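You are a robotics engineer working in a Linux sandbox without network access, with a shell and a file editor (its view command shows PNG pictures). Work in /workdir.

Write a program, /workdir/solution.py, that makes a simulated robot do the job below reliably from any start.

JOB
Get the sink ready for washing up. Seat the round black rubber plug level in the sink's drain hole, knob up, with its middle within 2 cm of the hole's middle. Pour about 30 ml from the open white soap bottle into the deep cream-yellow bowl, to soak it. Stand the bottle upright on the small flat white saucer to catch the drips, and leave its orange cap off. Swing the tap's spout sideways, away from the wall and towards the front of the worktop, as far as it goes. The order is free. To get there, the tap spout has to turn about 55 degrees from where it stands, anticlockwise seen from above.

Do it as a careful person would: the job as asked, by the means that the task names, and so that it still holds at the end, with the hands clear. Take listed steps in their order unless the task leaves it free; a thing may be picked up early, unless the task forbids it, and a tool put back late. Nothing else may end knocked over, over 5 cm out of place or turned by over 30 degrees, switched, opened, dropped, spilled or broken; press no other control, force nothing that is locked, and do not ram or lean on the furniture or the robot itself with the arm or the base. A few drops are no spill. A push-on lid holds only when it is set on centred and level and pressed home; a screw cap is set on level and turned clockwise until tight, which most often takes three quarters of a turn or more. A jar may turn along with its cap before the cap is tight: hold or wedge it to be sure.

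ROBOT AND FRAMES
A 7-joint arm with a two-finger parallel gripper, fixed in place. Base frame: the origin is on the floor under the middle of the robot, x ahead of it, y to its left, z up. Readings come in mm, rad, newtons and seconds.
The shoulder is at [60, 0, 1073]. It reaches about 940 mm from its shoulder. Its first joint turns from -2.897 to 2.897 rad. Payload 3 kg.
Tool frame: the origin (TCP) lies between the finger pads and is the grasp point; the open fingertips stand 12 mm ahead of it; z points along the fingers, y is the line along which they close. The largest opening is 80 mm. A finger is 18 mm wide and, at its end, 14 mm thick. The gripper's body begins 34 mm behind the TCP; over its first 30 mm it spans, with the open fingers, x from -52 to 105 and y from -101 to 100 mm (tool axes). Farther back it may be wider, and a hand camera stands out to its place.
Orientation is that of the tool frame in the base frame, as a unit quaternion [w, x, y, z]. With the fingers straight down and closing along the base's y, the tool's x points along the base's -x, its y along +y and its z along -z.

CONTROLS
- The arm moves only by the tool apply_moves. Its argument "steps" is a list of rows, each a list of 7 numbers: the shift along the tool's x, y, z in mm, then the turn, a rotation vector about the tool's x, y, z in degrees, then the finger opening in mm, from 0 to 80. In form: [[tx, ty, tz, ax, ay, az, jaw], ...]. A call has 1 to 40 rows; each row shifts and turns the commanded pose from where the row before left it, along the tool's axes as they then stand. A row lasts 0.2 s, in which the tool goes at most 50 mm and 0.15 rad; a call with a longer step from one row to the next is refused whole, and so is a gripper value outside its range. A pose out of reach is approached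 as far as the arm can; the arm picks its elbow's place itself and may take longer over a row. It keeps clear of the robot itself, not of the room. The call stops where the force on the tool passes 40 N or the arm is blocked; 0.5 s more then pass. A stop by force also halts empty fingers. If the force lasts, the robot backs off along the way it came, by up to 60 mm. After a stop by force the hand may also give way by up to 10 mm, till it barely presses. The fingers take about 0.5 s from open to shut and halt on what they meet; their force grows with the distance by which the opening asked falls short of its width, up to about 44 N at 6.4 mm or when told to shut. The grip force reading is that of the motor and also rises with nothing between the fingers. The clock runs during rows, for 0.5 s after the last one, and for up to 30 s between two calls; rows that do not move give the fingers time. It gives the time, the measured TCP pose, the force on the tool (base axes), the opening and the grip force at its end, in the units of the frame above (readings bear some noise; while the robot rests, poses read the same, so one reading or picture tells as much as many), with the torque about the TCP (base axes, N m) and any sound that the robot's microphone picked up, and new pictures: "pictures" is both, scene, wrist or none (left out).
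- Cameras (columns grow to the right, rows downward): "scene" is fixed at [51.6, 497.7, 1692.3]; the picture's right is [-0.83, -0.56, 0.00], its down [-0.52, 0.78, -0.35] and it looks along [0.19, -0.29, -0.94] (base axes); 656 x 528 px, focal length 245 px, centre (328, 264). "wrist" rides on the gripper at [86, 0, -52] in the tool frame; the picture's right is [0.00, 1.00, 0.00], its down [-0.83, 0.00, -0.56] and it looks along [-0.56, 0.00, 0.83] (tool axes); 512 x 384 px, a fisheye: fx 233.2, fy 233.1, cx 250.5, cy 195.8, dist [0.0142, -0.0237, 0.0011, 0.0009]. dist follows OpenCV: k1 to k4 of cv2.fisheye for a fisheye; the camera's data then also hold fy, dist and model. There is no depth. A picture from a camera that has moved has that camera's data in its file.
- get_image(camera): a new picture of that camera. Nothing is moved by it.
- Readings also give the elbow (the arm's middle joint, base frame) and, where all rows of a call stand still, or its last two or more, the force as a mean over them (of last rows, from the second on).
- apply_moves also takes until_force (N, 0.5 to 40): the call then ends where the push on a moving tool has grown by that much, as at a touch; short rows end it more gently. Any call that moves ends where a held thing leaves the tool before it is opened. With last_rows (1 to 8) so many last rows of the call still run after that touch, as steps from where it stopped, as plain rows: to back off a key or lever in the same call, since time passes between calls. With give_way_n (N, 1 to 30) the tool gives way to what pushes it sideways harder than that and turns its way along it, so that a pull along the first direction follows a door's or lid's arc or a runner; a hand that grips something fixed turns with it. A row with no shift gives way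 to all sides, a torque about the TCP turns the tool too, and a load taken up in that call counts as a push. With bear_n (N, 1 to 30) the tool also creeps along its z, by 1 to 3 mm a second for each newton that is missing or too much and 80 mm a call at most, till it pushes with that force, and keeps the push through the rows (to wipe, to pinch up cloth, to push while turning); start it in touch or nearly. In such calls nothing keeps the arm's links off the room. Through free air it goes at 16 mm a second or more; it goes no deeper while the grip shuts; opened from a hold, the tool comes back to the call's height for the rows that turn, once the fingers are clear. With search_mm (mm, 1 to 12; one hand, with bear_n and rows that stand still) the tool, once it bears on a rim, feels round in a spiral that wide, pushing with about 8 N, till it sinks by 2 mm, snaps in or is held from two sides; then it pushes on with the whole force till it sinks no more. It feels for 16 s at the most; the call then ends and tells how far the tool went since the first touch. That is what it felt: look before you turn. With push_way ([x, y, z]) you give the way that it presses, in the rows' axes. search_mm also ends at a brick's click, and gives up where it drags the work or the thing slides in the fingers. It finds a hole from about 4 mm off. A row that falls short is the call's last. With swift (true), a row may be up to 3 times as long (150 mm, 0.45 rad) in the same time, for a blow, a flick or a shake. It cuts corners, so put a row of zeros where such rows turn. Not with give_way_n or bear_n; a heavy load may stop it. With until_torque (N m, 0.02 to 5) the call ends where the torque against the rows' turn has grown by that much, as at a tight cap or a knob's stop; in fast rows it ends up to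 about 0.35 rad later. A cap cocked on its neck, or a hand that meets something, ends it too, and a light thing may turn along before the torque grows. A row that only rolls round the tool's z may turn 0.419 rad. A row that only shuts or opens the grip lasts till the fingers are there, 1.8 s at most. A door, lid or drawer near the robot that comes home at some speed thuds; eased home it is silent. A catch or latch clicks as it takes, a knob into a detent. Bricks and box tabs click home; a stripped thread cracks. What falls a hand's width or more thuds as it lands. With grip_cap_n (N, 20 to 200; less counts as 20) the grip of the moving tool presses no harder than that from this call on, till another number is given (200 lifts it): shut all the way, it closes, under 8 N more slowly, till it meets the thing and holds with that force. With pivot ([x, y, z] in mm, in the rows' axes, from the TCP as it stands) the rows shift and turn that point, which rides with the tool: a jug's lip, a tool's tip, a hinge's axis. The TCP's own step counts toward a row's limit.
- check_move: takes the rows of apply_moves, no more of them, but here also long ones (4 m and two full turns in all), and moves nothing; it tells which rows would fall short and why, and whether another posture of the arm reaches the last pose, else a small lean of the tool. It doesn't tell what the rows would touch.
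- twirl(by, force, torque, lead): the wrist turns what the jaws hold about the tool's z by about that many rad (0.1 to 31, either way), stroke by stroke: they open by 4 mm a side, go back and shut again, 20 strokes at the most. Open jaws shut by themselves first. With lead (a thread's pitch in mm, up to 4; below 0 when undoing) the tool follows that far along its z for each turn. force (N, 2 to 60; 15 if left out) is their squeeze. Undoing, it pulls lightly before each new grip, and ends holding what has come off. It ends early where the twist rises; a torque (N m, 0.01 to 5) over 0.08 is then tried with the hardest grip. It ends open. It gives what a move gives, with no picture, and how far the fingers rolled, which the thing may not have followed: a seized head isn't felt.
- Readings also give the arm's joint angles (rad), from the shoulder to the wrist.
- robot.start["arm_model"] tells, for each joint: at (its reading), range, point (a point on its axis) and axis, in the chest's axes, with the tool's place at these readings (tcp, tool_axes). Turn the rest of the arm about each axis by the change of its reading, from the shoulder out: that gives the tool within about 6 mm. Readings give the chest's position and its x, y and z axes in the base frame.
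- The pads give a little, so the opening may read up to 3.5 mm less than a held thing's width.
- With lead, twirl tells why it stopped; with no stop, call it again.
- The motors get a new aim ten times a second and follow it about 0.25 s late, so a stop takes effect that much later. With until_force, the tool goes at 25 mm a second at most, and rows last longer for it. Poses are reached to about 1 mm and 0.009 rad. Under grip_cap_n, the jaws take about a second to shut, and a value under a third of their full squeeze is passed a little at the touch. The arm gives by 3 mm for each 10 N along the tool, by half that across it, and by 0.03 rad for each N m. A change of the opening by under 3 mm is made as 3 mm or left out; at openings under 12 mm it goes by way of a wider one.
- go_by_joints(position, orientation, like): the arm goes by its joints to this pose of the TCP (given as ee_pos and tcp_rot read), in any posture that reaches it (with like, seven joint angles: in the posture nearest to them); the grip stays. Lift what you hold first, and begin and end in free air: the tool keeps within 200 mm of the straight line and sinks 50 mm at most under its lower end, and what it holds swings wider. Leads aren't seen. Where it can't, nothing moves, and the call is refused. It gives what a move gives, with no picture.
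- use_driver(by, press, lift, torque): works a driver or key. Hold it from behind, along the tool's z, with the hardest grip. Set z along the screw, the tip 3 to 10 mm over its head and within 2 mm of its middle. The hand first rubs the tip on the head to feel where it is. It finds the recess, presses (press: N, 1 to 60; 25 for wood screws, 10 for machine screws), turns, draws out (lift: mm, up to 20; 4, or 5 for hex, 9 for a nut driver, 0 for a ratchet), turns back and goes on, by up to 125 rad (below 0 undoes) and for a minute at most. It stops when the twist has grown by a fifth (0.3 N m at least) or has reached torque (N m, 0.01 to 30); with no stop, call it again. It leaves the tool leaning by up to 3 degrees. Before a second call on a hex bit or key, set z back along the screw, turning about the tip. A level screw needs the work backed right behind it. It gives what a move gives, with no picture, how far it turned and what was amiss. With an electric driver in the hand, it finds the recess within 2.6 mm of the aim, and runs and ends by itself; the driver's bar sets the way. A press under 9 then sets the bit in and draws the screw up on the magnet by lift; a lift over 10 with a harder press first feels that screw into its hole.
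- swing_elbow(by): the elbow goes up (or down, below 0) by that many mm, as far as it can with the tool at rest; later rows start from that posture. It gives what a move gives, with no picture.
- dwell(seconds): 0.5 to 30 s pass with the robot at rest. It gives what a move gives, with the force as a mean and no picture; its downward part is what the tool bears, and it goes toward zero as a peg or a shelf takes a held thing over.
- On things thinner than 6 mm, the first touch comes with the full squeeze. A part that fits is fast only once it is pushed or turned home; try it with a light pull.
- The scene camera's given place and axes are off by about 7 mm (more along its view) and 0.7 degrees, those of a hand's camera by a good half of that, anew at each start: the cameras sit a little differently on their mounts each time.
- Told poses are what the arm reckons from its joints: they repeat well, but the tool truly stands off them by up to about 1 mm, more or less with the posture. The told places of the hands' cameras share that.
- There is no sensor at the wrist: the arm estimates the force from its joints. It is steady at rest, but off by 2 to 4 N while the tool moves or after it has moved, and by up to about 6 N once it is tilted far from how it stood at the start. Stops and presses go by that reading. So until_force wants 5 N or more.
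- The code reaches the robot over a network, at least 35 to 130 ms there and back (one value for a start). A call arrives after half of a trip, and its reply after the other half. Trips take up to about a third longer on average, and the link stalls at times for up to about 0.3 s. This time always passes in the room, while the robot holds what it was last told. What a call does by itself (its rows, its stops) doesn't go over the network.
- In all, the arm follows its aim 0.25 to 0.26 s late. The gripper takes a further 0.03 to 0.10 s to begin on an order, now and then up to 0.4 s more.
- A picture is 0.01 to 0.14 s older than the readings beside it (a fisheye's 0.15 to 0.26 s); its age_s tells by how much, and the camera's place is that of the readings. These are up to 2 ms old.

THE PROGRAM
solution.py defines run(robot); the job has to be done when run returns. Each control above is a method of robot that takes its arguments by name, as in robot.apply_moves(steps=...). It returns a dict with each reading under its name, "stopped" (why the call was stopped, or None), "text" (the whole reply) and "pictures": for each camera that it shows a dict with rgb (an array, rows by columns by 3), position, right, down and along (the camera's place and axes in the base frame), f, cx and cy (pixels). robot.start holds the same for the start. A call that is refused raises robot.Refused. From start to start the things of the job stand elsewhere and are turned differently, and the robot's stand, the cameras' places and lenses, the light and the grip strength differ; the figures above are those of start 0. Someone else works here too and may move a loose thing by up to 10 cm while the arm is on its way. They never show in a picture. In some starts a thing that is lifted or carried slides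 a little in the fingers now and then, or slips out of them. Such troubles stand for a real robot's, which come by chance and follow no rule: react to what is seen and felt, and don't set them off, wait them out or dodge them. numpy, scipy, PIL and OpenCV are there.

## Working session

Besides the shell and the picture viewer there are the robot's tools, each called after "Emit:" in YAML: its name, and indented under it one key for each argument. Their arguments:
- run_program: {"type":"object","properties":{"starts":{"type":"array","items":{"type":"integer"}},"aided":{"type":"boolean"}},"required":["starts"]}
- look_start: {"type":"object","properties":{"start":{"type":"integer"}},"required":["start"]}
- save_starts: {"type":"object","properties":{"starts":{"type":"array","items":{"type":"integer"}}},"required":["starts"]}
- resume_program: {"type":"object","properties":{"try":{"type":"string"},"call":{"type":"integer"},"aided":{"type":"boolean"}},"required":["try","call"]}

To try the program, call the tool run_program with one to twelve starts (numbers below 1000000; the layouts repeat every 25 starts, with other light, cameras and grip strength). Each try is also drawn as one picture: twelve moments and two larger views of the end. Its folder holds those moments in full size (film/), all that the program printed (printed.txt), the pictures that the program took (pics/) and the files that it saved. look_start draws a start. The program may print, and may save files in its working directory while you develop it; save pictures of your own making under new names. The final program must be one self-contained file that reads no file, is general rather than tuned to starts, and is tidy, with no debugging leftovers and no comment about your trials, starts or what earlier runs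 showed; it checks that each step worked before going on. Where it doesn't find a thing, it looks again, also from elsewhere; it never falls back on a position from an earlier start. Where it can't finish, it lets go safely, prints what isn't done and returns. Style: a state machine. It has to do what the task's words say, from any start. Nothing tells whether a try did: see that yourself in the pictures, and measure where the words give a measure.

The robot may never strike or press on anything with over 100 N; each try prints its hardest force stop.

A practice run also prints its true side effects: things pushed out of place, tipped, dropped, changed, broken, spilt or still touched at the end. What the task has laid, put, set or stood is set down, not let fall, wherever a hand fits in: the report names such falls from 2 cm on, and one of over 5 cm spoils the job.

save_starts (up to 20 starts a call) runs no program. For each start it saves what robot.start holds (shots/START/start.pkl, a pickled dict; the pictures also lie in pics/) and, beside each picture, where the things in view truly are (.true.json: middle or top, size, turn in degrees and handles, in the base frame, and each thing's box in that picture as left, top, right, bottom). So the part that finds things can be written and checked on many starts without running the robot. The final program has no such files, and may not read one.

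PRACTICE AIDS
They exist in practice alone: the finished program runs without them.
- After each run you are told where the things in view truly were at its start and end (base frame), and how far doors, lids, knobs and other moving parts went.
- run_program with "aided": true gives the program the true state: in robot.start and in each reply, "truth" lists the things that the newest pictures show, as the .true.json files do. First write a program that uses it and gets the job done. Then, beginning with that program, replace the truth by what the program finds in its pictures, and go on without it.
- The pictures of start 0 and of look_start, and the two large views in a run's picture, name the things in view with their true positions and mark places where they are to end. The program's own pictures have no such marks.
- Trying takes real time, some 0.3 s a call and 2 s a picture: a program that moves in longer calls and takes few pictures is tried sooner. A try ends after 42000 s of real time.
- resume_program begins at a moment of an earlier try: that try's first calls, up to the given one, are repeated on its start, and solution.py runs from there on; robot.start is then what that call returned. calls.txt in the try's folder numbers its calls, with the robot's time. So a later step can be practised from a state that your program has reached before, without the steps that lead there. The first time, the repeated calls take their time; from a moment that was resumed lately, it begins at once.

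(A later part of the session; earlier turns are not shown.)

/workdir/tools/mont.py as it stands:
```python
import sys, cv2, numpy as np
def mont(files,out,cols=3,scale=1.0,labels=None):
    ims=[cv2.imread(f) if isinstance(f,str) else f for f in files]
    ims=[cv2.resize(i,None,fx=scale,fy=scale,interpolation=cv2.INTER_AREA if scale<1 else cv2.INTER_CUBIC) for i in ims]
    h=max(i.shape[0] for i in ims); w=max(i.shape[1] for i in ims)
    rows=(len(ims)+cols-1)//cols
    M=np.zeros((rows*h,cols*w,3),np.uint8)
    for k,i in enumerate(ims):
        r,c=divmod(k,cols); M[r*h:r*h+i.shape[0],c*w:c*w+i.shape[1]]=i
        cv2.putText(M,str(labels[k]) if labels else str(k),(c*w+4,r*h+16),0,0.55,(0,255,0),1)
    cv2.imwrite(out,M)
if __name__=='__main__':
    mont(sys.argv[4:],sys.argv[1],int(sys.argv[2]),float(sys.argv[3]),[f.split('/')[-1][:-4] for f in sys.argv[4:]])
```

```bash
cd /workdir && cat src/b_geom.py src/e_arm.py
```

```text
# ---------------------------------------------------------------------------------------------- geometry

def pose(rotation, position):
    """Poses from rotation matrices and positions."""
    rotation, position = np.asarray(rotation, float), np.asarray(position, float)
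    result = np.tile(np.eye(4), np.broadcast_shapes(rotation.shape[:-2], position.shape[:-1]) + (1, 1))
    result[..., :3, :3], result[..., :3, 3] = rotation, position
    return result


def vectors(x, y, z):
    return np.stack(np.broadcast_arrays(x, y, z), -1).astype(float)


def shift(x=0.0, y=0.0, z=0.0):
    return pose(np.eye(3), vectors(x, y, z))


def rotation_by(rotvec):
    rotvec = np.asarray(rotvec, float)
    return Rotation.from_rotvec(rotvec.reshape(-1, 3)).as_matrix().reshape(rotvec.shape + (3,))


def rotvec_of(poses):
    return Rotation.from_matrix(poses[..., :3, :3].reshape(-1, 3, 3)).as_rotvec().reshape(poses.shape[:-2] + (3,))


def turn(axis, degrees):
    return pose(rotation_by(np.multiply.outer(np.radians(degrees), axis)), np.zeros(3))


def lean(tilt, roll=0.0):
    """The fingers lean from straight down towards x; the camera trails at roll 0 and leads at roll 180."""
    return turn(Y, 180 - np.asarray(tilt)) @ turn(Z, roll)


def upright(place, heading=0.0):
    return pose(np.eye(3), place) @ turn(Z, heading)


def place_of(poses):
    return poses[..., :3, 3]


def heading_of(one):
    return np.degrees(np.arctan2(one[1, 0], one[0, 0]))


def tilt_of(one):
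    return np.degrees(np.arccos(np.clip(one[2, 2], -1, 1)))


def transform(poses, points):
    return points @ poses[..., :3, :3].swapaxes(-1, -2) + poses[..., None, :3, 3]


def combinations(*choices):
    return [grid.ravel() for grid in np.meshgrid(*choices, indexing='ij')]


def stack(keys):
    """Routes [..., key, 4, 4] from a list of their key poses."""
    return np.stack(np.broadcast_arrays(*keys), -3)


def interpolate(keys, step, angle, carried=np.eye(4)):
    """Fills routes with poses so that a frame carried along goes at most step mm and angle degrees at a time."""
    filled = []
    for k in range(1, keys.shape[-3]):
        a, b = keys[..., k - 1, :, :], keys[..., k, :, :]
        way, rotvec = place_of(b) - place_of(a), rotvec_of(inv(a) @ b)
        swing = norm(np.cross(rotvec, place_of(carried)), axis=-1)
        count = np.maximum((norm(way, axis=-1) + swing) / step, np.degrees(norm(rotvec, axis=-1)) / angle)
        count = max(1, int(np.ceil(count.max())))
        filled += [pose(a[..., :3, :3] @ rotation_by(rotvec * part), place_of(a) + way * part) @ carried
                   for part in np.arange(1, count + 1) / count]
    return stack(filled)


def rod_distance(points, a, b, radius):
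    a, way = np.asarray(a, float), np.subtract(b, a)
    along = np.clip((points - a) @ way / (way @ way), 0, 1)
    return norm(points - a - along[..., None] * way, axis=-1) - radius


def outside(excess):
    """Signed distance to a box, from how far a point exceeds it in each direction."""
    return norm(np.maximum(excess, 0), axis=-1) + np.minimum(excess.max(-1), 0)


def drum_distance(points, foot, radius, height):
    off = points - foot
    return outside(np.stack([np.hypot(off[..., 0], off[..., 1]) - radius, off[..., 2] - height], -1))


# ---------------------------------------------------------------------------------------------- the arm

class Arm:
    """Drives the robot in the sink's frame and keeps its last reading."""

    def __init__(self, robot, room):
        self.robot, self.room, self.reading = robot, room, robot.start
        self.planner = Planner(robot.start, room)
        self.jaw = 80.0

    @property
    def tool(self):
        return inv(self.room.frame) @ tool_in(self.reading)

    @property
    def joints(self):
        return np.array(self.reading['joint angles'])

    @property
    def width(self):
        return self.reading['grip_width']

    def run(self, path, **options):
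        """Takes the tool through the poses of a path, one a row, and tells why it stopped, if it did."""
        steps = inv(np.concatenate([[self.tool], path[:-1]])) @ path
        rows = np.column_stack([place_of(steps), np.degrees(rotvec_of(steps)), np.full(len(path), self.jaw)])
        options = {option: value for option, value in options.items() if value}
        for first in range(0, len(rows), 40):
            self.reading = self.robot.apply_moves(steps=rows[first:first + 40].tolist(), **options)
            if self.reading['stopped']:
                return self.reading['stopped']
        return None

    def go(self, keys, step=40, angle=7, grip=np.eye(4), **options):
        """Takes the tool, or with a grip the thing that it holds, through key poses; slowly close to things."""
        path = stack([self.tool, *interpolate(stack([self.tool @ inv(grip), *keys]), step, angle, grip)])
        close = self.room.hand_gap(path, self.width) < 12
        path = np.concatenate([interpolate(path[k:k + 2], 8, 2.5) if close[k:k + 2].any() else path[k + 1:k + 2]
                               for k in range(len(path) - 1)])
        stopped = self.run(path, **options)
        miss = inv(path[-1]) @ self.tool
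        if stopped or norm(place_of(miss)) > 8 or norm(rotvec_of(miss)) > 0.06:
            raise Setback(stopped or 'the arm fell short')

    def feel(self, keys, force, step=2):
        """Creeps through key poses until the push has grown by force, and tells whether it has."""
        return bool(self.run(interpolate(stack([self.tool, *keys]), step, 7), until_force=force))

    def rest(self, seconds):
        self.reading = self.robot.dwell(seconds=seconds)

    def grip(self, jaw):
        if jaw != self.jaw:
            self.jaw = float(jaw)
            self.run(stack([self.tool] * 2))

    def look(self, camera='wrist', after=0.5):
        self.rest(after)
        return self.view(self.robot.get_image(camera=camera)['pictures'][camera])

    def view(self, picture):
        """The view that a picture gives with the arm where it is now."""
        if picture.get('model') == 'fisheye':
            balls = sight_balls(self.width)
            centres, radii = transform(self.tool, balls[:, :3]), balls[:, 3]
        else:
            centres, radii = self.planner.balls(self.joints[None], self.width)
            centres, radii = centres[0], radii + 12
        return View(picture, self.room, tool_in(self.reading), (centres, radii))

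    def travel(self, posture):
        """Takes the empty hand into the open, across by the joints, and in again to a posture."""
        self.withdraw()
        way, outside_posture = self.planner.way_out(posture, self.jaw)
        for least_spread in (0.0, 0.15, 0.3, 0.3):
            try:
                for q in self.planner.detour(self.joints, outside_posture, self.jaw, least_spread):
                    self.swing(q)
            except self.robot.Refused:
                continue
            if way.any():
                self.go(retreat(self.planner.tool(posture[None])[0], *way)[1::-1], 25)
            return
        raise Setback('no free way for the arm')

    def swing(self, q):
        goal = self.room.frame @ self.planner.tool(q[None])[0]
        orientation = np.roll(Rotation.from_matrix(goal[:3, :3]).as_quat(), 1)
        self.reading = self.robot.go_by_joints(position=place_of(goal).tolist(), orientation=orientation.tolist(),
                                               like=q.tolist())
        if self.reading['stopped']:
            raise Setback(self.reading['stopped'])

    def reach(self, goals):
        """Takes the empty hand to the handiest of some poses, best first, and tells whether one was in reach."""
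        q, which = self.planner.postures(goals, 25)
        if not len(q):
            return False
        cost = risk(self.planner.gaps(q, self.jaw), 16) + self.planner.effort(q - self.joints) + 0.2 * which
        if not np.isfinite(cost).any():
            return False
        self.travel(q[cost.argmin()])
        return True

    def withdraw(self, warily=False):
        """Takes the hand out into the open, if it isn't there; warily if it may be round something."""
        way = self.planner.way_out(self.joints, self.jaw, warily)[0]
        if way.any():
            self.go(retreat(self.tool, *way)[1:], 25, until_force=15 if warily else None)


def tool_in(reading):
    """The tool's pose in the base frame."""
    return pose(Rotation.from_quat(np.roll(reading['tcp_rot'], -1)).as_matrix(), reading['ee_pos'])
```

```bash
cd /workdir && cat src/c_plan.py
```

```text
# ---------------------------------------------------------------------------------------------- planning

class Room:
    """What stands where, and how far points are from it. The spout and the bottle may be anywhere until seen."""

    def __init__(self, mast):
        self.frame = np.eye(4)
        self.things = {}
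        self.spout = None
        self.mast = pose(np.eye(3), mast)
        self.mounts = {'wrist': np.eye(4), 'scene': np.eye(4)}

    def distance(self, points, without=None, slack=0.0):
        """Distances to the nearest obstacle; slack is added to those from the worktop and the basin."""
        height = points[..., 2]
        inside = 60 - outside(np.abs(points[..., :2] - (5, 0)) - (85, 90))
        basin = np.minimum(outside(np.stack([inside, height - PLATE], -1)), height - BASIN_FLOOR)
        worktop = outside(np.stack([FRONT - points[..., 0], height - PLATE], -1))
        rods = LEVER + [(TAP + 900 * Z, TAP + 975 * Z, 24), (TAP + 975 * Z, TAP + 1095 * Z, 16),
                        (*transform(inv(self.frame), POST), 35)]
        if without != 'spout':
            headings = np.linspace(SPOUT_BACK, SPOUT_FRONT, 5) if self.spout is None else [self.spout]
            rods += [(*transform(upright(TAP, heading), np.array([a, b])), radius + 4)
                     for heading in headings for a, b, radius in SPOUT]
        boxes = CUPBOARDS + ([] if 'bottle' in self.things else [((FRONT, -1000, 0), (WALL, -180, 1100))])
        distances = [np.maximum(worktop, basin) + slack, WALL - points[..., 0], drum_distance(points, *KETTLE),
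                     norm(points - place_of(inv(self.frame) @ self.mast), axis=-1) - 40]
        distances += [outside(np.maximum(low - points, points - high)) for low, high in boxes]
        distances += [rod_distance(points, *rod) for rod in rods]
        distances += [drum_distance(points, place, *drum) for name, place in self.things.items()
                      for drum in OUTLINES[name] if name != without]
        return np.min(distances, 0)

    def hand_gap(self, tools, jaw, without=None, slack=0.0):
        """The room that the hand alone has."""
        balls = hand_balls(jaw)
        return (self.distance(transform(tools, balls[:, :3]), without, slack) - balls[:, 3]).min(-1)


def hand_balls(jaw):
    """Balls (x, y, z, radius) that fill the hand, its camera and its fingers."""
    palm = [(0, y, z, r) for y in np.linspace(-82, 82, 7) for z, r in ((-53, 20), (-76, 24))]
    flange = [(0, 0, -118, 44), (0, -42, -126, 34), (-14, -68, -120, 24), (14, -68, -120, 24), (0, 75, -106, 14)]
    flange += [(0, 0, z, 48) for z in (-150, -185, -220, -255)]
    box = [(-37, y, z, 17) for y in (-12, 12) for z in (-61, -82)]
    camera = [(91, 0, -69, 21), (62, 0, -84, 12), (42, 0, -95, 12)]
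    fingers = [(0, side * (jaw / 2 + out), z, r) for side in (-1, 1)
               for out, z, r in ((7, 2, 9), (8, -12, 10), (14, -28, 13))]
    return np.array(palm + flange + box + camera + fingers, float)


LOAD_BALLS = {'bottle': np.array([(0, 0, 32, 24), (0, 0, 65, 24), (0, 0, 100, 24), (0, 0, 135, 20), (0, 0, 172, 11.0)]),
              'plug': np.array([(20 * np.cos(a), 20 * np.sin(a), 12, 8) for a in np.arange(6) * np.pi / 3])}
FINGER_BALLS = len(hand_balls(0)) - 6
LEAST_GAP = 2.0
Grasp = namedtuple('Grasp', 'hold heading grip hover cost')


class Planner:
    """Rates many moves at once by how well they keep off the room and off the joints' ends."""

    EFFORT = np.array([2, 2, 2, 1.5, 0.8, 0.8, 0.5]) * 0.15

    def __init__(self, start, room):
        self.room = room
        self.random = np.random.default_rng(0)
        model = start['arm_model']
        self.chest = pose(np.transpose(start['chest axes']), start['chest position'])
        self.rest, (self.low, self.high) = np.array(model['at']), np.transpose(model['range'])
        self.points, self.axes = np.array(model['point']), np.array(model['axis'])
        self.axes /= norm(self.axes, axis=1, keepdims=True)
        self.rest_tool = pose(Rotation.from_matrix(np.transpose(model['tool_axes'])).as_matrix(), model['tcp'])
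        p, a = self.points, self.axes
        balls = [(2, p[1] + t * (p[2] - p[1]), 62) for t in (0.4, 0.7, 1)]
        balls += [(3, p[3] + t * a[3], 60) for t in (-55, 0, 55)]
        balls += [(4, p[4] - back * a[4] + aside * a[5], r) for back, aside, r in (
            (330, 0, 60), (280, 0, 60), (225, 0, 60), (180, 50, 45), (130, 82, 35), (90, 88, 35), (50, 92, 35),
            (0, 82, 50), (0, 35, 52), (0, -5, 52))]
        self.ball_links, self.ball_places, self.ball_radii = (np.array(column) for column in zip(*balls))

    def links(self, q):
        link, links = inv(self.room.frame) @ self.chest, []
        for point, axis, angle in zip(self.points, self.axes, (q - self.rest).T):
            rotation = rotation_by(angle[:, None] * axis)
            link = link @ pose(rotation, point - rotation @ point)
            links.append(link)
        return stack(links)

    def tool(self, q):
        return self.links(q)[:, 6] @ self.rest_tool

    def solve(self, goals, q, rounds):
        """The postures next to q that reach the goals, and which of them do."""
        for left in range(rounds, -1, -1):
            links = self.links(q)
            tool = links[:, 6] @ self.rest_tool
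            miss = np.hstack([(place_of(goals) - place_of(tool)) / 300,
                              rotvec_of(goals[..., :3, :3] @ tool[:, :3, :3].swapaxes(1, 2))])
            size = norm(miss, axis=1)
            if not left:
                return q, size < 0.01
            axes = np.einsum('njab,jb->nja', links[..., :3, :3], self.axes)
            points = np.einsum('njab,jb->nja', links[..., :3, :3], self.points) + place_of(links)
            slopes = np.concatenate([np.cross(axes, place_of(tool)[:, None] - points) / 300, axes], 2)
            miss *= np.minimum(1, 0.5 / (size + 1e-9))[:, None]
            change = slopes @ np.linalg.solve(slopes.swapaxes(1, 2) @ slopes + 2e-3 * np.eye(6), miss[..., None])
            q = np.clip(q + change[..., 0], self.low, self.high)

    def postures(self, goals, count):
        """Up to count postures for each goal, with the numbers of their goals."""
        which = np.repeat(np.arange(len(goals)), count)
        middle, span = (self.low + self.high) / 2, (self.high - self.low) / 2
        seeds = middle + span * self.random.uniform(-1, 1, (len(which), 7)) * (0.5, 0.4, 0.4, 0.5, 0.8, 0.7, 0.9)
        q, reached = self.solve(goals[which], seeds, 30)
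        return q[reached], which[reached]

    def balls(self, q, jaw):
        links = self.links(q)
        arm, hand = links[:, self.ball_links], hand_balls(jaw)
        arm = np.einsum('nbij,bj->nbi', arm[..., :3, :3], self.ball_places) + place_of(arm)
        centres = np.hstack([arm, transform(links[:, 6] @ self.rest_tool, hand[:, :3])])
        return centres, np.r_[self.ball_radii, hand[:, 3]]

    def gaps(self, q, jaw, name=None, load=None):
        """The room left to each ball and joint. The thing named is no obstacle, and is carried at the poses load."""
        centres, radii = self.balls(q, jaw)
        if load is not None:
            centres = np.hstack([centres, transform(load, LOAD_BALLS[name][:, :3])])
            radii = np.r_[radii, LOAD_BALLS[name][:, 3]]
        slack = 25.0 * (np.arange(len(radii)) >= len(self.ball_radii) + FINGER_BALLS) if name else 0.0
        return np.hstack([self.room.distance(centres, name, slack) - radii,
                          100 * (np.minimum(q - self.low, self.high - q) - 0.04)])

    def follow(self, q, paths, jaw, name=None, grips=None, lenient=True):
        """The cost of taking the tool along paths, and the postures at their ends.

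        If lenient, a ball or joint that is short of room at the start may stay so, but not get shorter of it.
        """
        q, effort = q.copy(), np.zeros(len(q))
        least = self.gaps(q, jaw, name, None if grips is None else self.tool(q) @ inv(grips))
        lacking = np.maximum(2 * LEAST_GAP - least, 0) * lenient
        least += lacking
        for goals in paths.swapaxes(0, 1):
            on = least.min(1) > LEAST_GAP
            if not on.any():
                break
            new, reached = self.solve(goals[on], q[on], 3)
            gaps = self.gaps(new, jaw, name, None if grips is None else goals[on] @ inv(grips[on]))
            least[on] = np.minimum(least[on], (gaps + lacking[on]) * reached[:, None])
            lacking[on] = np.clip(2 * LEAST_GAP - gaps, 0, lacking[on])
            effort[on] += self.effort(new - q[on])
            q[on] = new
        return risk(least) + effort, q

    def way_out(self, q, jaw, backwards=False):
        """The retreat that leads from a posture into the open, going well back if asked; and the posture there."""
        ways = back, rise, out = np.array(combinations([0, 55, WITHDRAWAL], [0, 60, 120, 200, 280], [0, 100]))
        routes = retreat(self.tool(q[None])[0], *ways)
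        cost, ends = self.follow(np.tile(q, (len(back), 1)), interpolate(routes, 25, 18), jaw)
        cost += 0.5 * np.maximum(50 - self.gaps(ends, jaw)[:, :-7].min(1), 0)
        cost += 0.06 * np.maximum(OPEN_HEIGHT - routes[:, -1, 2, 3], 0)
        cost += 0.006 * (back + rise + out) - 0.06 * backwards * back
        return ways[:, cost.argmin()], ends[cost.argmin()]

    def detour(self, q, goal, jaw, least_spread):
        """Postures that lead from q to goal, by a short way through one posture in between that keeps well clear."""
        ends = np.array([q, goal])
        end_centres, end_gaps = self.balls(ends, jaw)[0], self.gaps(ends, jaw)[:, :-7]

        def clear(postures, clearance):
            centres, radii = self.balls(postures, jaw)
            near_ends = np.minimum(0.8 * end_gaps, end_gaps - 3) + 0.1 * norm(centres[:, None] - end_centres, axis=-1)
            return (self.room.distance(centres) - radii > np.minimum(near_ends.min(1), clearance)).all(1)

        spread = np.linspace(least_spread, 0.7, 600)[:, None] * self.random.normal(size=(600, 7))
        vias = np.clip(ends.mean(0) + spread, self.low + 0.1, self.high - 0.1)
        vias = vias[np.argsort(self.effort(vias - q) + self.effort(goal - vias))]
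        for clearance in (60, 40, 25):
            for via in vias[clear(vias, clearance)]:
                if all(clear(self.stages([q, via, goal], step), clearance).all() for step in (0.05, 0.006)):
                    return self.stages(ends if np.allclose(via, ends.mean(0)) else [q, via, goal], 0.2)
        raise Setback('no free way for the arm')

    def effort(self, change):
        return norm(change * self.EFFORT, axis=-1)

    def stages(self, corners, effort):
        """Postures along straight lines between corners, no more than an effort apart."""
        return np.vstack([np.linspace(a, b, int(self.effort(b - a) / effort) + 2)[1:]
                          for a, b in zip(corners, corners[1:])])

    def carry(self, q, grips, hold, routes, release):
        """Costs [posture, route] of taking a held thing along routes, and the postures at their first keys."""
        shape = len(q), len(routes)
        q, grips = np.repeat(q, shape[1], 0), np.repeat(grips, shape[1], 0)
        routes = np.tile(routes, (shape[0], 1, 1, 1))
        there = interpolate(lead_in(self.tool(q) @ inv(grips), routes[:, 0]), 35, 15, grips)
        cost, first = self.follow(q, there, hold.width, hold.name, grips)
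        on = np.isfinite(cost)
        if on.any():
            along = interpolate(routes[on], 35, 18, grips[on])
            more, q = self.follow(first[on], along, hold.width, hold.name, grips[on])
            if release:
                away = interpolate(retreat(along[:, -1], WITHDRAWAL, 0, 0)[:, :2], 40, 18)
                more += self.follow(q, away, hold.opening, hold.name, lenient=False)[0]
            cost[on] += more
        cost += 0.06 * np.maximum(routes[:, 0, 2, 3] - PLATE - 20, 0)  # What is carried low can't fall far.
        return cost.reshape(shape), first.reshape(shape + (7,))

    def pick(self, now, hold, tasks, headings):
        """The best grasp by which a thing is taken up so that the tasks (routes, release) can follow, if any."""
        heading, which = combinations(headings, np.arange(len(hold.grips)))
        grips = hold.grips[which]
        grasps = upright(self.room.things[hold.name], heading) @ grips
        free = np.flatnonzero(self.room.hand_gap(grasps, hold.opening, hold.name, 25) > LEAST_GAP)
        if not len(free):
            return None
        q, which = self.postures(grasps[free], 1500 // (len(free) + 30))
        which = free[which]
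        if len(q):
            backwards = interpolate(approach(hold, grasps[which])[:, [-1, 1, 0]], 25, 18)
            cost, hover = self.follow(q, backwards, hold.opening, hold.name, lenient=False)
            cost += 0.5 * self.effort(hover - now)
            source = cheapest(cost, which, 1, 36)
            q, cost = q[source], cost[source]
        for routes, release in tasks:
            if not len(q):
                break
            more, first = self.carry(q, grips[which[source]], hold, routes, release)
            more = (cost[:, None] + more).ravel()
            best = cheapest(more, np.repeat(source, len(routes)), 2, 16)
            q, cost, source = first.reshape(-1, 7)[best], more[best], source[best // len(routes)]
        if not len(q):
            return None
        return Grasp(hold, heading[which[source[0]]], grips[which[source[0]]], hover[source[0]], cost[0])


def risk(gaps, reach=8):
    each = np.exp(-np.maximum(gaps, 0) / reach)
    return np.where(gaps.min(1) > LEAST_GAP, 20 * each.max(1) + 4 * each.sum(1), np.inf)


def cheapest(costs, groups, each, count):
    """The numbers of the lowest finite costs, with only so many from each group."""
    chosen, taken = [], {}
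    for index in np.argsort(costs)[:np.isfinite(costs).sum()]:
        taken[groups[index]] = taken.get(groups[index], 0) + 1
        if taken[groups[index]] <= each:
            chosen.append(index)
    return np.array(chosen[:count], int)


# ---------------------------------------------------------------------------------------------- grips and routes

HEADINGS = np.arange(-180.0, 180.0, 15.0)
APPROACH_KEYS = 5
WITHDRAWAL = 110.0
OPEN_HEIGHT = 1170.0  # Above all that stands by the sink.
SET_DOWN = 12.0  # The last stretch down is felt.
CARRY_HEIGHTS = (978.0, 1030.0)


def grips_at(height, tilts, rolls):
    return shift(z=height) @ lean(*combinations(tilts, rolls))


# The ways to hold a thing: its name, the fingers' opening before and on it, and the grips to choose from.
Hold = namedtuple('Hold', 'name opening width grips')
BY_BODY = Hold('bottle', 80, 58, grips_at(110, [70], [180]))
BY_NECK = Hold('bottle', 70, 34, grips_at(177, [10, 25, 40, 55], [180]))
BY_KNOB = Hold('plug', 44, 19, grips_at(KNOB_HEIGHT, [0, 10, 20], [0, 180]))
BY_KNOB_ASLANT = Hold('plug', 44, 19, grips_at(KNOB_HEIGHT + 1, [25, 35, 45, 55], [0, 180]))
BY_RIM = Hold('plug', 80, 63, grips_at(UPSET_HEIGHT, [-55, -45, -30, -20, -10], [0, 180]) @ shift(z=-3))
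TURN_OVER = shift(z=UPSET_HEIGHT + 6) @ turn(Y, -75) @ shift(z=-UPSET_HEIGHT)  # Lifts the knob of an upset plug.


def approach(hold, grasps):
    """Key poses of the tool from a hover to the grasp."""
    far = grasps @ shift(z=-125)
    return stack([shift(z=90 if hold.name == 'bottle' else 30) @ far, far, grasps @ shift(z=-85),
                  grasps @ shift(z=-55), grasps])


def retreat(tool, back, rise, out):
    """Key poses of a tool that goes back along its fingers, and then up and away from the wall."""
    behind = tool @ shift(z=-back)
    return stack([tool, behind, shift(x=-out, z=rise) @ behind])


def lead_in(start, goal):
    """Key poses of a held thing that rises to the goal's height before it goes across."""
    rise = np.maximum(place_of(goal)[..., 2] - place_of(start)[..., 2], 0)
    return stack([start, shift(z=rise) @ start, goal])


def put_routes(place, heights):
    heading, height = combinations(HEADINGS, heights)
    return stack([upright(vectors(place[0], place[1], height), heading), upright(place + SET_DOWN * Z, heading)])


def drain_routes():
    heading, x, height = combinations(HEADINGS, [-110, -65], [PLATE + 16, 975])
    return stack([upright(vectors(x, -240, height), heading), upright(vectors(x, -20, PLATE + 16), heading),
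                  upright(vectors(x / 2, 0, 850), heading), upright((0, 0, PLUG_SEAT + 45), heading),
                  upright((0, 0, PLUG_SEAT + SET_DOWN), heading)])


def free_routes(room, name):
    """Routes to near spots on the drainer where the thing is easy to take."""
    spots = vectors(*combinations(np.arange(-130, 61, 24), np.arange(-540, -225, 24), [PLATE]))
    beside = room.distance(spots + 8 * Z, name, np.inf) - OUTLINES[name][0][0]
    hold = BY_BODY if name == 'bottle' else BY_KNOB
    grasps = upright(spots[:, None, None], HEADINGS[::2, None]) @ hold.grips
    worth = np.minimum(room.hand_gap(grasps, hold.opening, name, np.inf).max((1, 2)), 35) + np.minimum(beside, 30)
    worth -= 0.1 * norm(spots - room.things[name], axis=1)
    cells = [tuple(cell) for cell in spots // 72]
    best = cheapest(np.where(beside > 12, -worth, np.inf), cells, 1, 4)
    return np.concatenate([put_routes(spots[k], (PLATE + 13,) + CARRY_HEIGHTS) for k in best])


def pouring_pose(bowl, heading, side, tilt, foot=CARRY_HEIGHTS[0]):
    """The bottle's pose with its lip over the bowl, tilted towards a side of the hand's heading."""
    slope = np.radians(tilt)
    height = np.maximum(foot + MOUTH_HEIGHT * np.cos(slope) + 16 * np.sin(slope), bowl[2] + 105)
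    lip = upright(vectors(bowl[0], bowl[1], height), heading + side) @ shift(x=12)
    return lip @ turn(Y, tilt) @ shift(-MOUTH_RADIUS, 0, -MOUTH_HEIGHT) @ turn(Z, -side)


POUR_HEADINGS, POUR_SIDES, POUR_FEET = combinations(HEADINGS, [-45.0, 45.0], CARRY_HEIGHTS)


def pour_routes(bowl):
    return stack([pouring_pose(bowl, POUR_HEADINGS, POUR_SIDES, 0, POUR_FEET)]
                 + [pouring_pose(bowl, POUR_HEADINGS, POUR_SIDES, tilt) for tilt in range(0, 97, 16)])


def spout_routes(heading):
    """Routes of the tool that comes down astride the spout, swings it to the front and leaves; and their grips."""
    aside, tilt, roll = combinations([0, -30, 30], [0, 15, 30], [0, 180])
    grips = shift(x=150, z=1110) @ turn(X, aside) @ turn(Z, 180) @ lean(tilt, roll)
    arc = upright(TAP, np.linspace(heading, SPOUT_FRONT + 2, 7)) @ grips[:, None]
    return np.concatenate([arc[:, :1] @ shift(z=-80), arc, arc[:, -1:] @ shift(z=-80)], 1), grips


def lookouts(swerve):
    """For each of three views over the basin, the worktop and the drainer: tool poses that give it, best first."""
    more, slant, aside = combinations([0, 60, 120], [0, 12], [0, -25, 25])
    return [upright(vectors(-170 - more / 2, -150 - more, 1230), swerve + aside) @ lean(slant),
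            upright(vectors(-170 - more / 2, -650 + more, 1200), aside - swerve) @ lean(slant),
            upright(vectors(-30 - more, -400, 1230), 90 + 4 * swerve + aside) @ lean(25 + slant, 180)]
```

```bash
cd /workdir && cat exp/dev.py; echo -----; cat exp/x_tip.py; echo -----; cat tools/dry.py; echo ----; cat tools/data.py; echo ----; cat tools/raw.py; ls runs | tail -30; ls tools exp
```

```text
# ======== development wrapper
import pickle, traceback, time as _time
NAMES={'bottle':'dish soap bottle','bowl':'yellow cereal bowl','saucer':'saucer','plug':'sink plug','cap':'lid'}
np.set_printoptions(precision=1,suppress=True,linewidth=220)
LOG=open('log.txt','w',buffering=1); _print=print
def log(*a): _print(*a,file=LOG)
def print(*a): log('PRINT',*a); _print(*[str(x)[:110] for x in a])
class Spy:
    def __init__(s,robot):
        s.robot=robot; s.start=robot.start; s.Refused=robot.Refused; s.T={}; s.pics=[]; s.tag='start'; s.job=None; s.n=0; s.calls=0; s.true=None; s.note(robot.start,'start')
    def K(s): return s.job.room.frame if s.job else np.eye(4)
    def note(s,r,what):
        for x in r.get('truth') or []: s.T[x['name']]=x
        if s.true is None and 'kitchen sink bowl' in s.T:
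            k=s.T['kitchen sink bowl']; s.true=upright([*k['top'][:2],0],k['yaw']+180)
        if 'ee_pos' in r: s.last=r
        r0=s.last; t=inv(s.K())@tool_in(r0)
        if what[:5] not in('dwell',) or r.get('stopped'): log(s.calls,s.tag,what,'t',r0['time'],'p',place_of(t),'z',(t[:3,2]*100).round().astype(int),'F',s.K()[:3,:3].T@r0['force'],'w',r0['grip_width'],r0['gripper_force'],('q %s'%np.degrees(r0['joint angles']).round().astype(int)) if what[:5]=='go_by' else '','pic%d'%s.n if r.get('pictures') else '','STOP '+r['stopped'] if r.get('stopped') else '')
        for c,p in (r.get('pictures') or {}).items():
            d={k:v for k,v in p.items() if k!='rgb'}; d.update(cam=c,n=s.n,tag=s.tag,tool=tool_in(r0),q=r0['joint angles'],width=r0['grip_width'],time=r0['time'],T=dict(s.T),seen=[x['name'] for x in r.get('truth') or []])
            if s.job: d.update(grip=s.job.grip,name=s.job.name,things={k:v.copy() for k,v in s.job.things.items()})
            s.pics.append(d)
        if r.get('pictures'): s.n+=1
    def __getattr__(s,name):
        def call(**kw):
            try: r=getattr(s.robot,name)(**kw)
            except s.Refused as e: log('REFUSED',name,e); raise
            s.calls+=1; s.note(r,name[:5]+str(len(kw.get('steps',[])))); return r
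        return call
    def place(s,name):
        if NAMES.get(name) not in s.T: return None
        x=s.T[NAMES[name]]; return transform(inv(s.K()),np.array([[*x['centre'][:2],x['foot_top_z'][0]]]))[0]
SPY=None
def wrap_state(name):
    f=getattr(Job,name)
    def g(self):
        SPY.tag=name; log('STATE',name,self.goal,*([{k:v.round().astype(int).tolist() for k,v in self.things.items()},self.room.spout] if name=='plan_grasp' else [])); t=_time.process_time()
        try: return f(self)
        finally:
            log('CPU',name,round(_time.process_time()-t,1))
            if name=='plan_grasp' and self.plan: log('PLAN',[k for k,v in globals().items() if v is self.plan.hold][0],self.plan.heading,round(self.plan.cost,1),self.plan.grip[:3,2],'roll',self.plan.grip[1,1].round())
            if name in('survey','find_sink') and SPY.true is not None: e=inv(SPY.true)@self.room.frame; log('FRAME err',place_of(e),round(heading_of(e),2),place_of(self.room.mounts['wrist']))
    g.__name__=name; setattr(Job,name,g)
for _n in 'find_sink survey choose plan_grasp close_in grasp move_clear pour stand_bottle follow_saucer seat_plug swing_spout recover'.split(): wrap_state(_n)
def wrap_fn(name,fmt):
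    f=globals()[name]
    def g(*a,**k):
        r=f(*a,**k); log('  ',name,*fmt(r,*a)); return r
    globals()[name]=g
wrap_fn('search',lambda r,name,views,*a:(name,len(views),r[0],'%.2f'%r[1],'true',SPY.place(name.split()[-1])))
wrap_fn('held_grip',lambda r,name,view,grip,spans:(name,place_of(grip@inv(r[0])),'piv %.1f'%np.degrees(rotvec_of(grip@inv(r[0]))[1]),'%.2f'%r[1]))
wrap_fn('knob_at_drain',lambda r,v:(r,'true',SPY.place('plug'),SPY.T.get('sink plug',{}).get('tilt')))
wrap_fn('chrome_is_black',lambda r,v:(r,))
wrap_fn('plug_in_drain',lambda r,v,b:(place_of(r[0]),'tilt %.1f/%.2f'%(np.degrees(np.arccos(min(1,r[0][2,2]))),r[1]),'true',SPY.place('plug'),SPY.T.get('sink plug',{}).get('tilt')))
wrap_fn('spout_heading',lambda r,v:(r[0],'%.2f'%r[1]))
wrap_fn('soap_in_bowl',lambda r,v,b:('%.1f'%r,b))
wrap_fn('neck_warmth',lambda r,v,b,s:('%.2f'%r,'tilt %.1f'%np.degrees(np.arccos(b[2,2]))))
wrap_fn('settle_sink',lambda r,*a:('%.2f'%r,))
wrap_fn('sink_guess',lambda r,*a:('%.2f'%r[1],))
_lower=Job.lower
def lower(self,over):
    h=_lower(self,over); log('TOUCH',self.name,round(h,1),'true',SPY.place(self.name)); after_lower(self); return h
Job.lower=lower
def after_lower(job): pass
def before(job): pass
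def after(job): pass
def run(robot):
    global SPY
    SPY=Spy(robot); job=None
    try:
        job=SPY.job=Job(SPY); before(job); job.run(); after(job)
    except Exception: log(traceback.format_exc()); _print(traceback.format_exc()[-400:])
    pickle.dump(dict(pics=SPY.pics,frame=job.room.frame,mounts=job.room.mounts,start={k:v for k,v in robot.start.items() if k!='pictures'}),open('meta.pkl','wb'))
-----
OFF=[]
_lower2=Job.lower
def lower2(self,over):
    if OFF and self.name=='plug' and over[2,3]<800:
        d=OFF.pop(); log('OFFSET',d); over=shift(*d)@over
    return _lower2(self,over)
Job.lower=lower2
def after(job):
    if not job.seated: return
    log('SECOND PART'); a=np.random.default_rng(int(abs(job.robot.start['ee_pos'][0])*10)).uniform(0,6.28)
    OFF.append((9*np.cos(a),9*np.sin(a)))
    job.seated=False; job.tries=dict.fromkeys(job.tries,0)
    job.find_sink=lambda:job.choose
    job.run()
-----
"""dry run of the state machine with a kinematic robot and true places: python tools/dry.py starts... [jitter=N] [upset]"""
exec(open('/workdir/tools/lay.py').read()); exec(compile(open('/workdir/src/f_job.py').read(),'f_job','exec'))
class Fake:
    class Refused(Exception): pass
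    def __init__(s,R):
        s.start=R.start; s.P=R.planner; s.frame=R.frame; s.q=np.array(R.start['joint angles']); s.w=80; s.t=0; s.least={}; s.tag=''
    def read(s,stopped=None):
        T=s.frame@s.P.tool(s.q[None])[0]
        return {'ee_pos':place_of(T),'tcp_rot':np.roll(Rotation.from_matrix(T[:3,:3]).as_quat(),1),'joint angles':s.q,'grip_width':s.w,'stopped':stopped}
    def note(s,qs,kind):
        j=s.job; g=j.planner.gaps(np.array(qs),s.w,'spout' if s.tag=='swing_spout' else j.name if s.tag!='survey' else None)[:,:-7].min()
        if j.sink_known and 'bottle' in j.things and g<s.least.get(kind,(99,))[0]: s.least[kind]=(round(g),s.tag)
    def apply_moves(s,steps,until_force=None):
        T=s.P.tool(s.q[None])[0]; qs=[]; stop=None; j=s.job
        for r in steps:
            T=T@pose(rotation_by(np.radians(r[3:6])),r[:3]); s.q=s.P.solve(T[None],s.q[None],6)[0][0]; qs.append(s.q); s.t+=.2
            assert norm(r[:3])<=50 and np.radians(norm(r[3:6]))<=.15,r
            s.w=r[6] if r[6] else 22 if s.tag=='swing_spout' else j.plan.hold.width
            if until_force==7 and j.grip is not None:
                f=place_of(T@inv(j.grip)); g=763 if f[1]>-150 else 908 if f[1]<-600 else 902
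                if f[2]<g+(25 if j.plan.hold is BY_RIM else 0): stop='touch'; break
            if until_force==12 and s.tag=='swing_spout' and np.degrees(np.arctan2(T[1,3]-TAP[1],T[0,3]-TAP[0]))%360>191: stop='touch'; break
        s.t+=.7; s.note(qs,'rows'); return s.read(stop)
    def go_by_joints(s,position,orientation,like):
        s.note(np.linspace(s.q,like,30),'joints'); s.q=np.array(like); s.t+=2; s.far=min(getattr(s,'far',0),s.P.tool(s.q[None])[0][0,3]); return s.read()
    def dwell(s,seconds): s.t+=seconds; return s.read()
class V0:
    def hide(s,p): pass
def dry(seed,jit=0,upset=False):
    R=full(seed%25); true=dict(R.room.things); rng=np.random.default_rng(seed)
    if jit:
        n=['bottle','plug','bowl','saucer'][seed//25%4]
        for _ in range(200):
            a=rng.uniform(0,6.3); p=true[n]+rng.uniform(40,100)*vectors(np.cos(a),np.sin(a),0)
            if R.room.distance(p+10*Z,n,np.inf)>OUTLINES[n][0][0]+3 and p[0]>FRONT+OUTLINES[n][0][0] and p[1]<-205: true[n]=p; break
    if upset=='basin': true['plug']=vectors(*rng.uniform(-90,90,2),749)
    robot=Fake(R); job=robot.job=Job(robot); job.room.frame=R.frame; job.sink_known=True; log=[]; state={'u':2 if upset else 0}
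    job.find_sink=lambda:job.survey; job.arm.look=lambda *a,**k:V0(); job.refind=lambda *a:True; job.check_grip=lambda *a:V0(); job.saucer_gone=lambda:False
    def find(name,views):
        if name=='spout': job.room.spout=job.room.spout or 135.
        else: job.things.setdefault(name,true[name])
        if name=='plug': job.upset=state['u']>0; job.knob_heading=None if state['u']==2 else state.get('h')
        return True
    job.find=find
    for n in 'survey plan_grasp close_in grasp move_clear pour stand_bottle seat_plug swing_spout recover'.split():
        def w(f=getattr(job,n),n=n):
            robot.tag=n; r=f()
            if n=='move_clear' and job.plan.hold is BY_RIM: state['u']-=1; state['h']=np.degrees(np.arctan2(*(job.arm.tool@inv(job.plan.grip)@inv(TURN_OVER))[1::-1,0]))
            if n=='plan_grasp': log.append('%s %.0f'%([k for k,v in globals().items() if v is job.plan.hold][0][3:],job.plan.cost))
            return r
        w.__name__=n; setattr(job,n,w)
    t=time.process_time(); job.run(); _p(seed,*log,'|',robot.least,'far %d t %d cpu %d'%(robot.far,robot.t,time.process_time()-t),'|',*OUT[:4]); OUT.clear()
OUT=[]; _p=print
def print(*a): OUT.append(' '.join(map(str,a))[:60])
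held_grip=lambda n,v,g,s:(g,1); plug_in_drain=lambda v,b:(upright((0,0,763.)),1); knob_at_drain=lambda v:np.zeros(2); darkness=lambda *a:1; chrome_is_black=lambda v:False; search=lambda *a:(np.zeros(3),1)
Pouring.prime=lambda s:s.tip(50) or s.tip(90) or True; Pouring.dose=lambda s:True
A=sys.argv[1:]
for s in A:
    if s.isdigit(): dry(int(s),'jitter' in A,'basin' if 'basin' in A else 'upset' in A)
----
import sys,pickle,glob,re,time; sys.path.insert(0,'/workdir/tools')
from mont import mont; import show, common
for f in ('a_head','b_geom','c_plan','d_see','e_arm'): exec(compile(open(f'/workdir/src/{f}.py').read(),f,'exec'))
np.set_printoptions(precision=1,suppress=True,linewidth=200)
NAMES={'bottle':'dish soap bottle','bowl':'yellow cereal bowl','saucer':'saucer','plug':'sink plug','cap':'lid'}
def true_frame(T): k=T['kitchen sink bowl']; return upright([*k['top'][:2],0],k['yaw']+180)
def true_place(T,name,frame): x=T[NAMES[name]]; return transform(inv(frame),np.array([[*x['centre'][:2],x['foot_top_z'][0]]]))[0]
class Run:
    def __init__(s,run):
        s.run=run; s.room=Room((0,0,0))
        if isinstance(run,int):
            d,T=common.load(run); s.start=d; s.pics=[dict(p,cam=c,tag='start',tool=tool_in(d),q=d['joint angles'],width=d['grip_width'],T=T) for c,p in d['pictures'].items()]
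        elif run.startswith('008'):
            D=pickle.load(open(f'/workdir/runs/{run}/pics.pkl','rb')); s.start=common.load(int(run[9:]))[0]
            s.pics=[dict(p,tool=tool_in(dict(ee_pos=p['ee'],tcp_rot=p['rot'])),width=80) for p in D['pics']]
            T={}
            for p in s.pics: T.update(p['T'] if isinstance(p['T'],dict) else {x['name']:x for x in p['T']}); p['T']=dict(T)
        else:
            M=s.M=show.pics(run); s.start=M['start']; s.pics=[p for p in M['pics'] if 'file' in p]
        s.frame=true_frame(s.pics[-1]['T']) if s.pics[-1]['T'] else s.M['frame']; s.planner=Planner(s.start,s.room)
        s.room.mast=pose(np.eye(3),[p for p in s.pics if p['cam']=='scene'][0]['position'])
    def view(s,p):
        if 'rgb' not in p: p['rgb']=cv2.imread(p['file'])[...,::-1].copy()
        tool=inv(s.room.frame)@p['tool']
        if p['cam']=='wrist': b=sight_balls(p['width']); balls=(transform(tool,b[:,:3]),b[:,3])
        else: c,r=s.planner.balls(np.array([p['q']]),p['width']); balls=(c[0],r+12)
        v=View(p,s.room,p['tool'],balls); v.p=p; return v
    def views(s,rx): return [s.view(p) for p in s.pics if re.search(rx,p['tag']+' '+p['cam'])]
def draw(v,edges=(),scale=1,mask=True,crop=None):
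    im=v.lens['rgb'][...,::-1].copy()
    if mask: im=(im*(0.45+0.55*v.clear[...,None])).astype('u1')
    im=cv2.resize(im,None,fx=scale,fy=scale,interpolation=cv2.INTER_CUBIC); allp=[]
    for layer,pts in edges:
        for u in v.project(pts).reshape(-1,2):
            u=(u+.5)*scale-.5
            if np.abs(u).max()<9000: cv2.circle(im,(int(round(u[0])),int(round(u[1]))),1 if scale>1 else 0,{'warm':(255,0,0),'light':(0,255,0),'red':(0,0,255)}[layer],-1); allp.append(u)
    if crop:
        c=(np.min(allp,0)+np.max(allp,0))/2; im=cv2.getRectSubPix(im,(crop,crop),(float(round(c[0])),float(round(c[1]))))
    return im
R8=[f'008_start{s}' for s in (0,3,5,7,9,10,13,15,17,18,19,21)]
R13=['010_start8']+[f'013_start{s}' for s in (4,6,11,13,20)]
import os
def calibrated(run):
    R=Run(run); c=f'/workdir/view/cal_{run}.pkl'
    if isinstance(run,str) and int(run[:3])>=15: R.room.frame,R.room.mounts=R.M['frame'],R.M['mounts']; return R
    if os.path.exists(c): R.room.frame,R.room.mounts=pickle.load(open(c,'rb')); return R
    R.room.frame=R.frame; V=R.views('^(start|S.|top|survey.) ')
    q=settle_sink(R.room,V,(8,4,2,2)); e=inv(R.frame)@R.room.frame; print(run,'%.2f'%q,place_of(e)[:2],'%.2f'%heading_of(e),place_of(R.room.mounts['wrist']),place_of(R.room.mounts['scene']))
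    pickle.dump((R.room.frame,R.room.mounts),open(c,'wb')); return R
----
"""loader for runs of the final build (no meta.pkl): Raw(run, sink_xy, sink_turn)"""
exec(open('/workdir/tools/data.py').read())
import json
class Raw:
    def __init__(s,run,xy,yaw,cal=True):
        s.room=Room((0,0,0)); s.true=upright([*xy,0],yaw+180); s.room.frame=s.true; s.pics=[]
        for f in sorted(glob.glob(f'/workdir/runs/{run}/pics/*.png')):
            p=json.load(open(f[:-3]+'json')); p.update(file=f,n=int(f.split('/')[-1][:3]),cam=f[-9:-4]); s.pics.append(p)
        s.by={p['n']:p for p in s.pics}
        if cal:
            k=[i for i,p in enumerate(s.pics) if p['cam']=='scene'][1]
            settle_sink(s.room,[s.view(p) for p in s.pics[:k+1]],(8,4,2,2))
    def view(s,p,width=80):
        p=s.by[p] if isinstance(p,int) else p
        if 'rgb' not in p: p['rgb']=cv2.imread(p['file'])[...,::-1].copy()
        tool=np.eye(4); balls=(np.array([[0,0,-9000.]]),np.ones(1))
        if p['cam']=='wrist':
            cam=pose(np.transpose([p['right'],p['down'],p['along']]),p['position'])
            tool=cam@inv(pose(np.transpose([[0,1,0],[-.829,0,-.559],[-.559,0,.829]]),[86,0,-52]))
            b=sight_balls(width); balls=(transform(inv(s.room.frame)@tool,b[:,:3]),b[:,3])
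        v=View(p,s.room,tool,balls); v.p=p; return v
    def place(s,xyz): return transform(inv(s.room.frame),np.array([xyz],float))[0]
    def list(s): return ' '.join('%d%s'%(p['n'],'S' if p['cam']=='scene' else '(%d,%d,%d)'%tuple(s.place(p['position'])/10)) for p in s.pics)
def sheet(R,ns,cols=4,scale=.6,crop=None):
    ims=[]
    for n in ns:
        im=cv2.resize(cv2.imread(R.by[n]['file']),(512,384)); im=cv2.resize(im,None,fx=scale,fy=scale,interpolation=cv2.INTER_AREA); cv2.putText(im,str(n),(3,16),0,.55,(0,255,0),2); ims.append(im)
    return ims
def save(ims,cols):
    while len(ims)%cols: ims.append(ims[0]*0)
    cv2.imwrite('/workdir/view/a.png',np.vstack([np.hstack(ims[i:i+cols]) for i in range(0,len(ims),cols)]))
SINK25={100:(223,608,-135),101:(223,608,-135),102:(223,679,-135),103:(638,122,-180),104:(223,537,-135),105:(82,750,-135),106:(588,372,-180),107:(608,-436,135),108:(435,537,-135),109:(638,72,180),110:(153,679,-135),111:(365,608,-135)}
PLUG25={100:(419,446),101:(335,324),102:(432,532),103:(559,-175),104:(477,312),105:(242,533),106:(606,42),107:(318,-496),108:(660,424),109:(495,-288),110:(284,414),111:(429,313)}
def raw25(s): return Raw(f'025_start{s}',SINK25[s][:2],SINK25[s][2])
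def surveys(R):
    G=[];cur=[]
    for p in R.pics[2:]:
        if p['cam']=='scene':
            if len(cur)>=2: G.append(cur[-3:]+[p])
            cur=[]
        elif R.place(p['position'])[2]>1215 and (not cur or norm(np.subtract(cur[-1]['position'],p['position']))>200): cur.append(p)
        else: cur=[]
    return G
027_start110
028_start112
028_start113
028_start114
028_start115
028_start116
028_start117
028_start118
028_start119
028_start120
028_start121
028_start122
028_start123
034_start102
034_start110
034_start122
034_start224
034_start233
034_start234
034_start248
034_start264
034_start281
034_start292
034_start297
034_start35
035_start122
035_start224
035_start264
035_start292
035_start297
exp:
d1.py
d2.py
d3.py
dev.py
e1.py
e2.py
e3.py
e4.py
e5.py
e6.py
e7.py
e8.py
kin.py
lib0.py
lib1.py
x_level.py
x_moved.py
x_press.py
x_resume.py
x_survey.py
x_tip.py

tools:
b.sh
build.sh
common.py
data.py
dry.py
feas.py
lay.py
mont.py
pp.py
raw.py
show.py
sum.py
summ.py
summ2.py
t_arcs.py
t_black.py
t_drain.py
t_find.py
t_held.py
t_held2.py
t_held3.py
t_last.py
t_level.py
t_misc.py
t_plan.py
t_plan2.py
t_plate.py
t_pool.py
t_pool2.py
t_pool3.py
t_refind.py
t_seat.py
t_seat2.py
t_sink.py
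t_spout.py
t_spout2.py
t_survey.py
v1.py
v2.py
v3.py
v4.py
```

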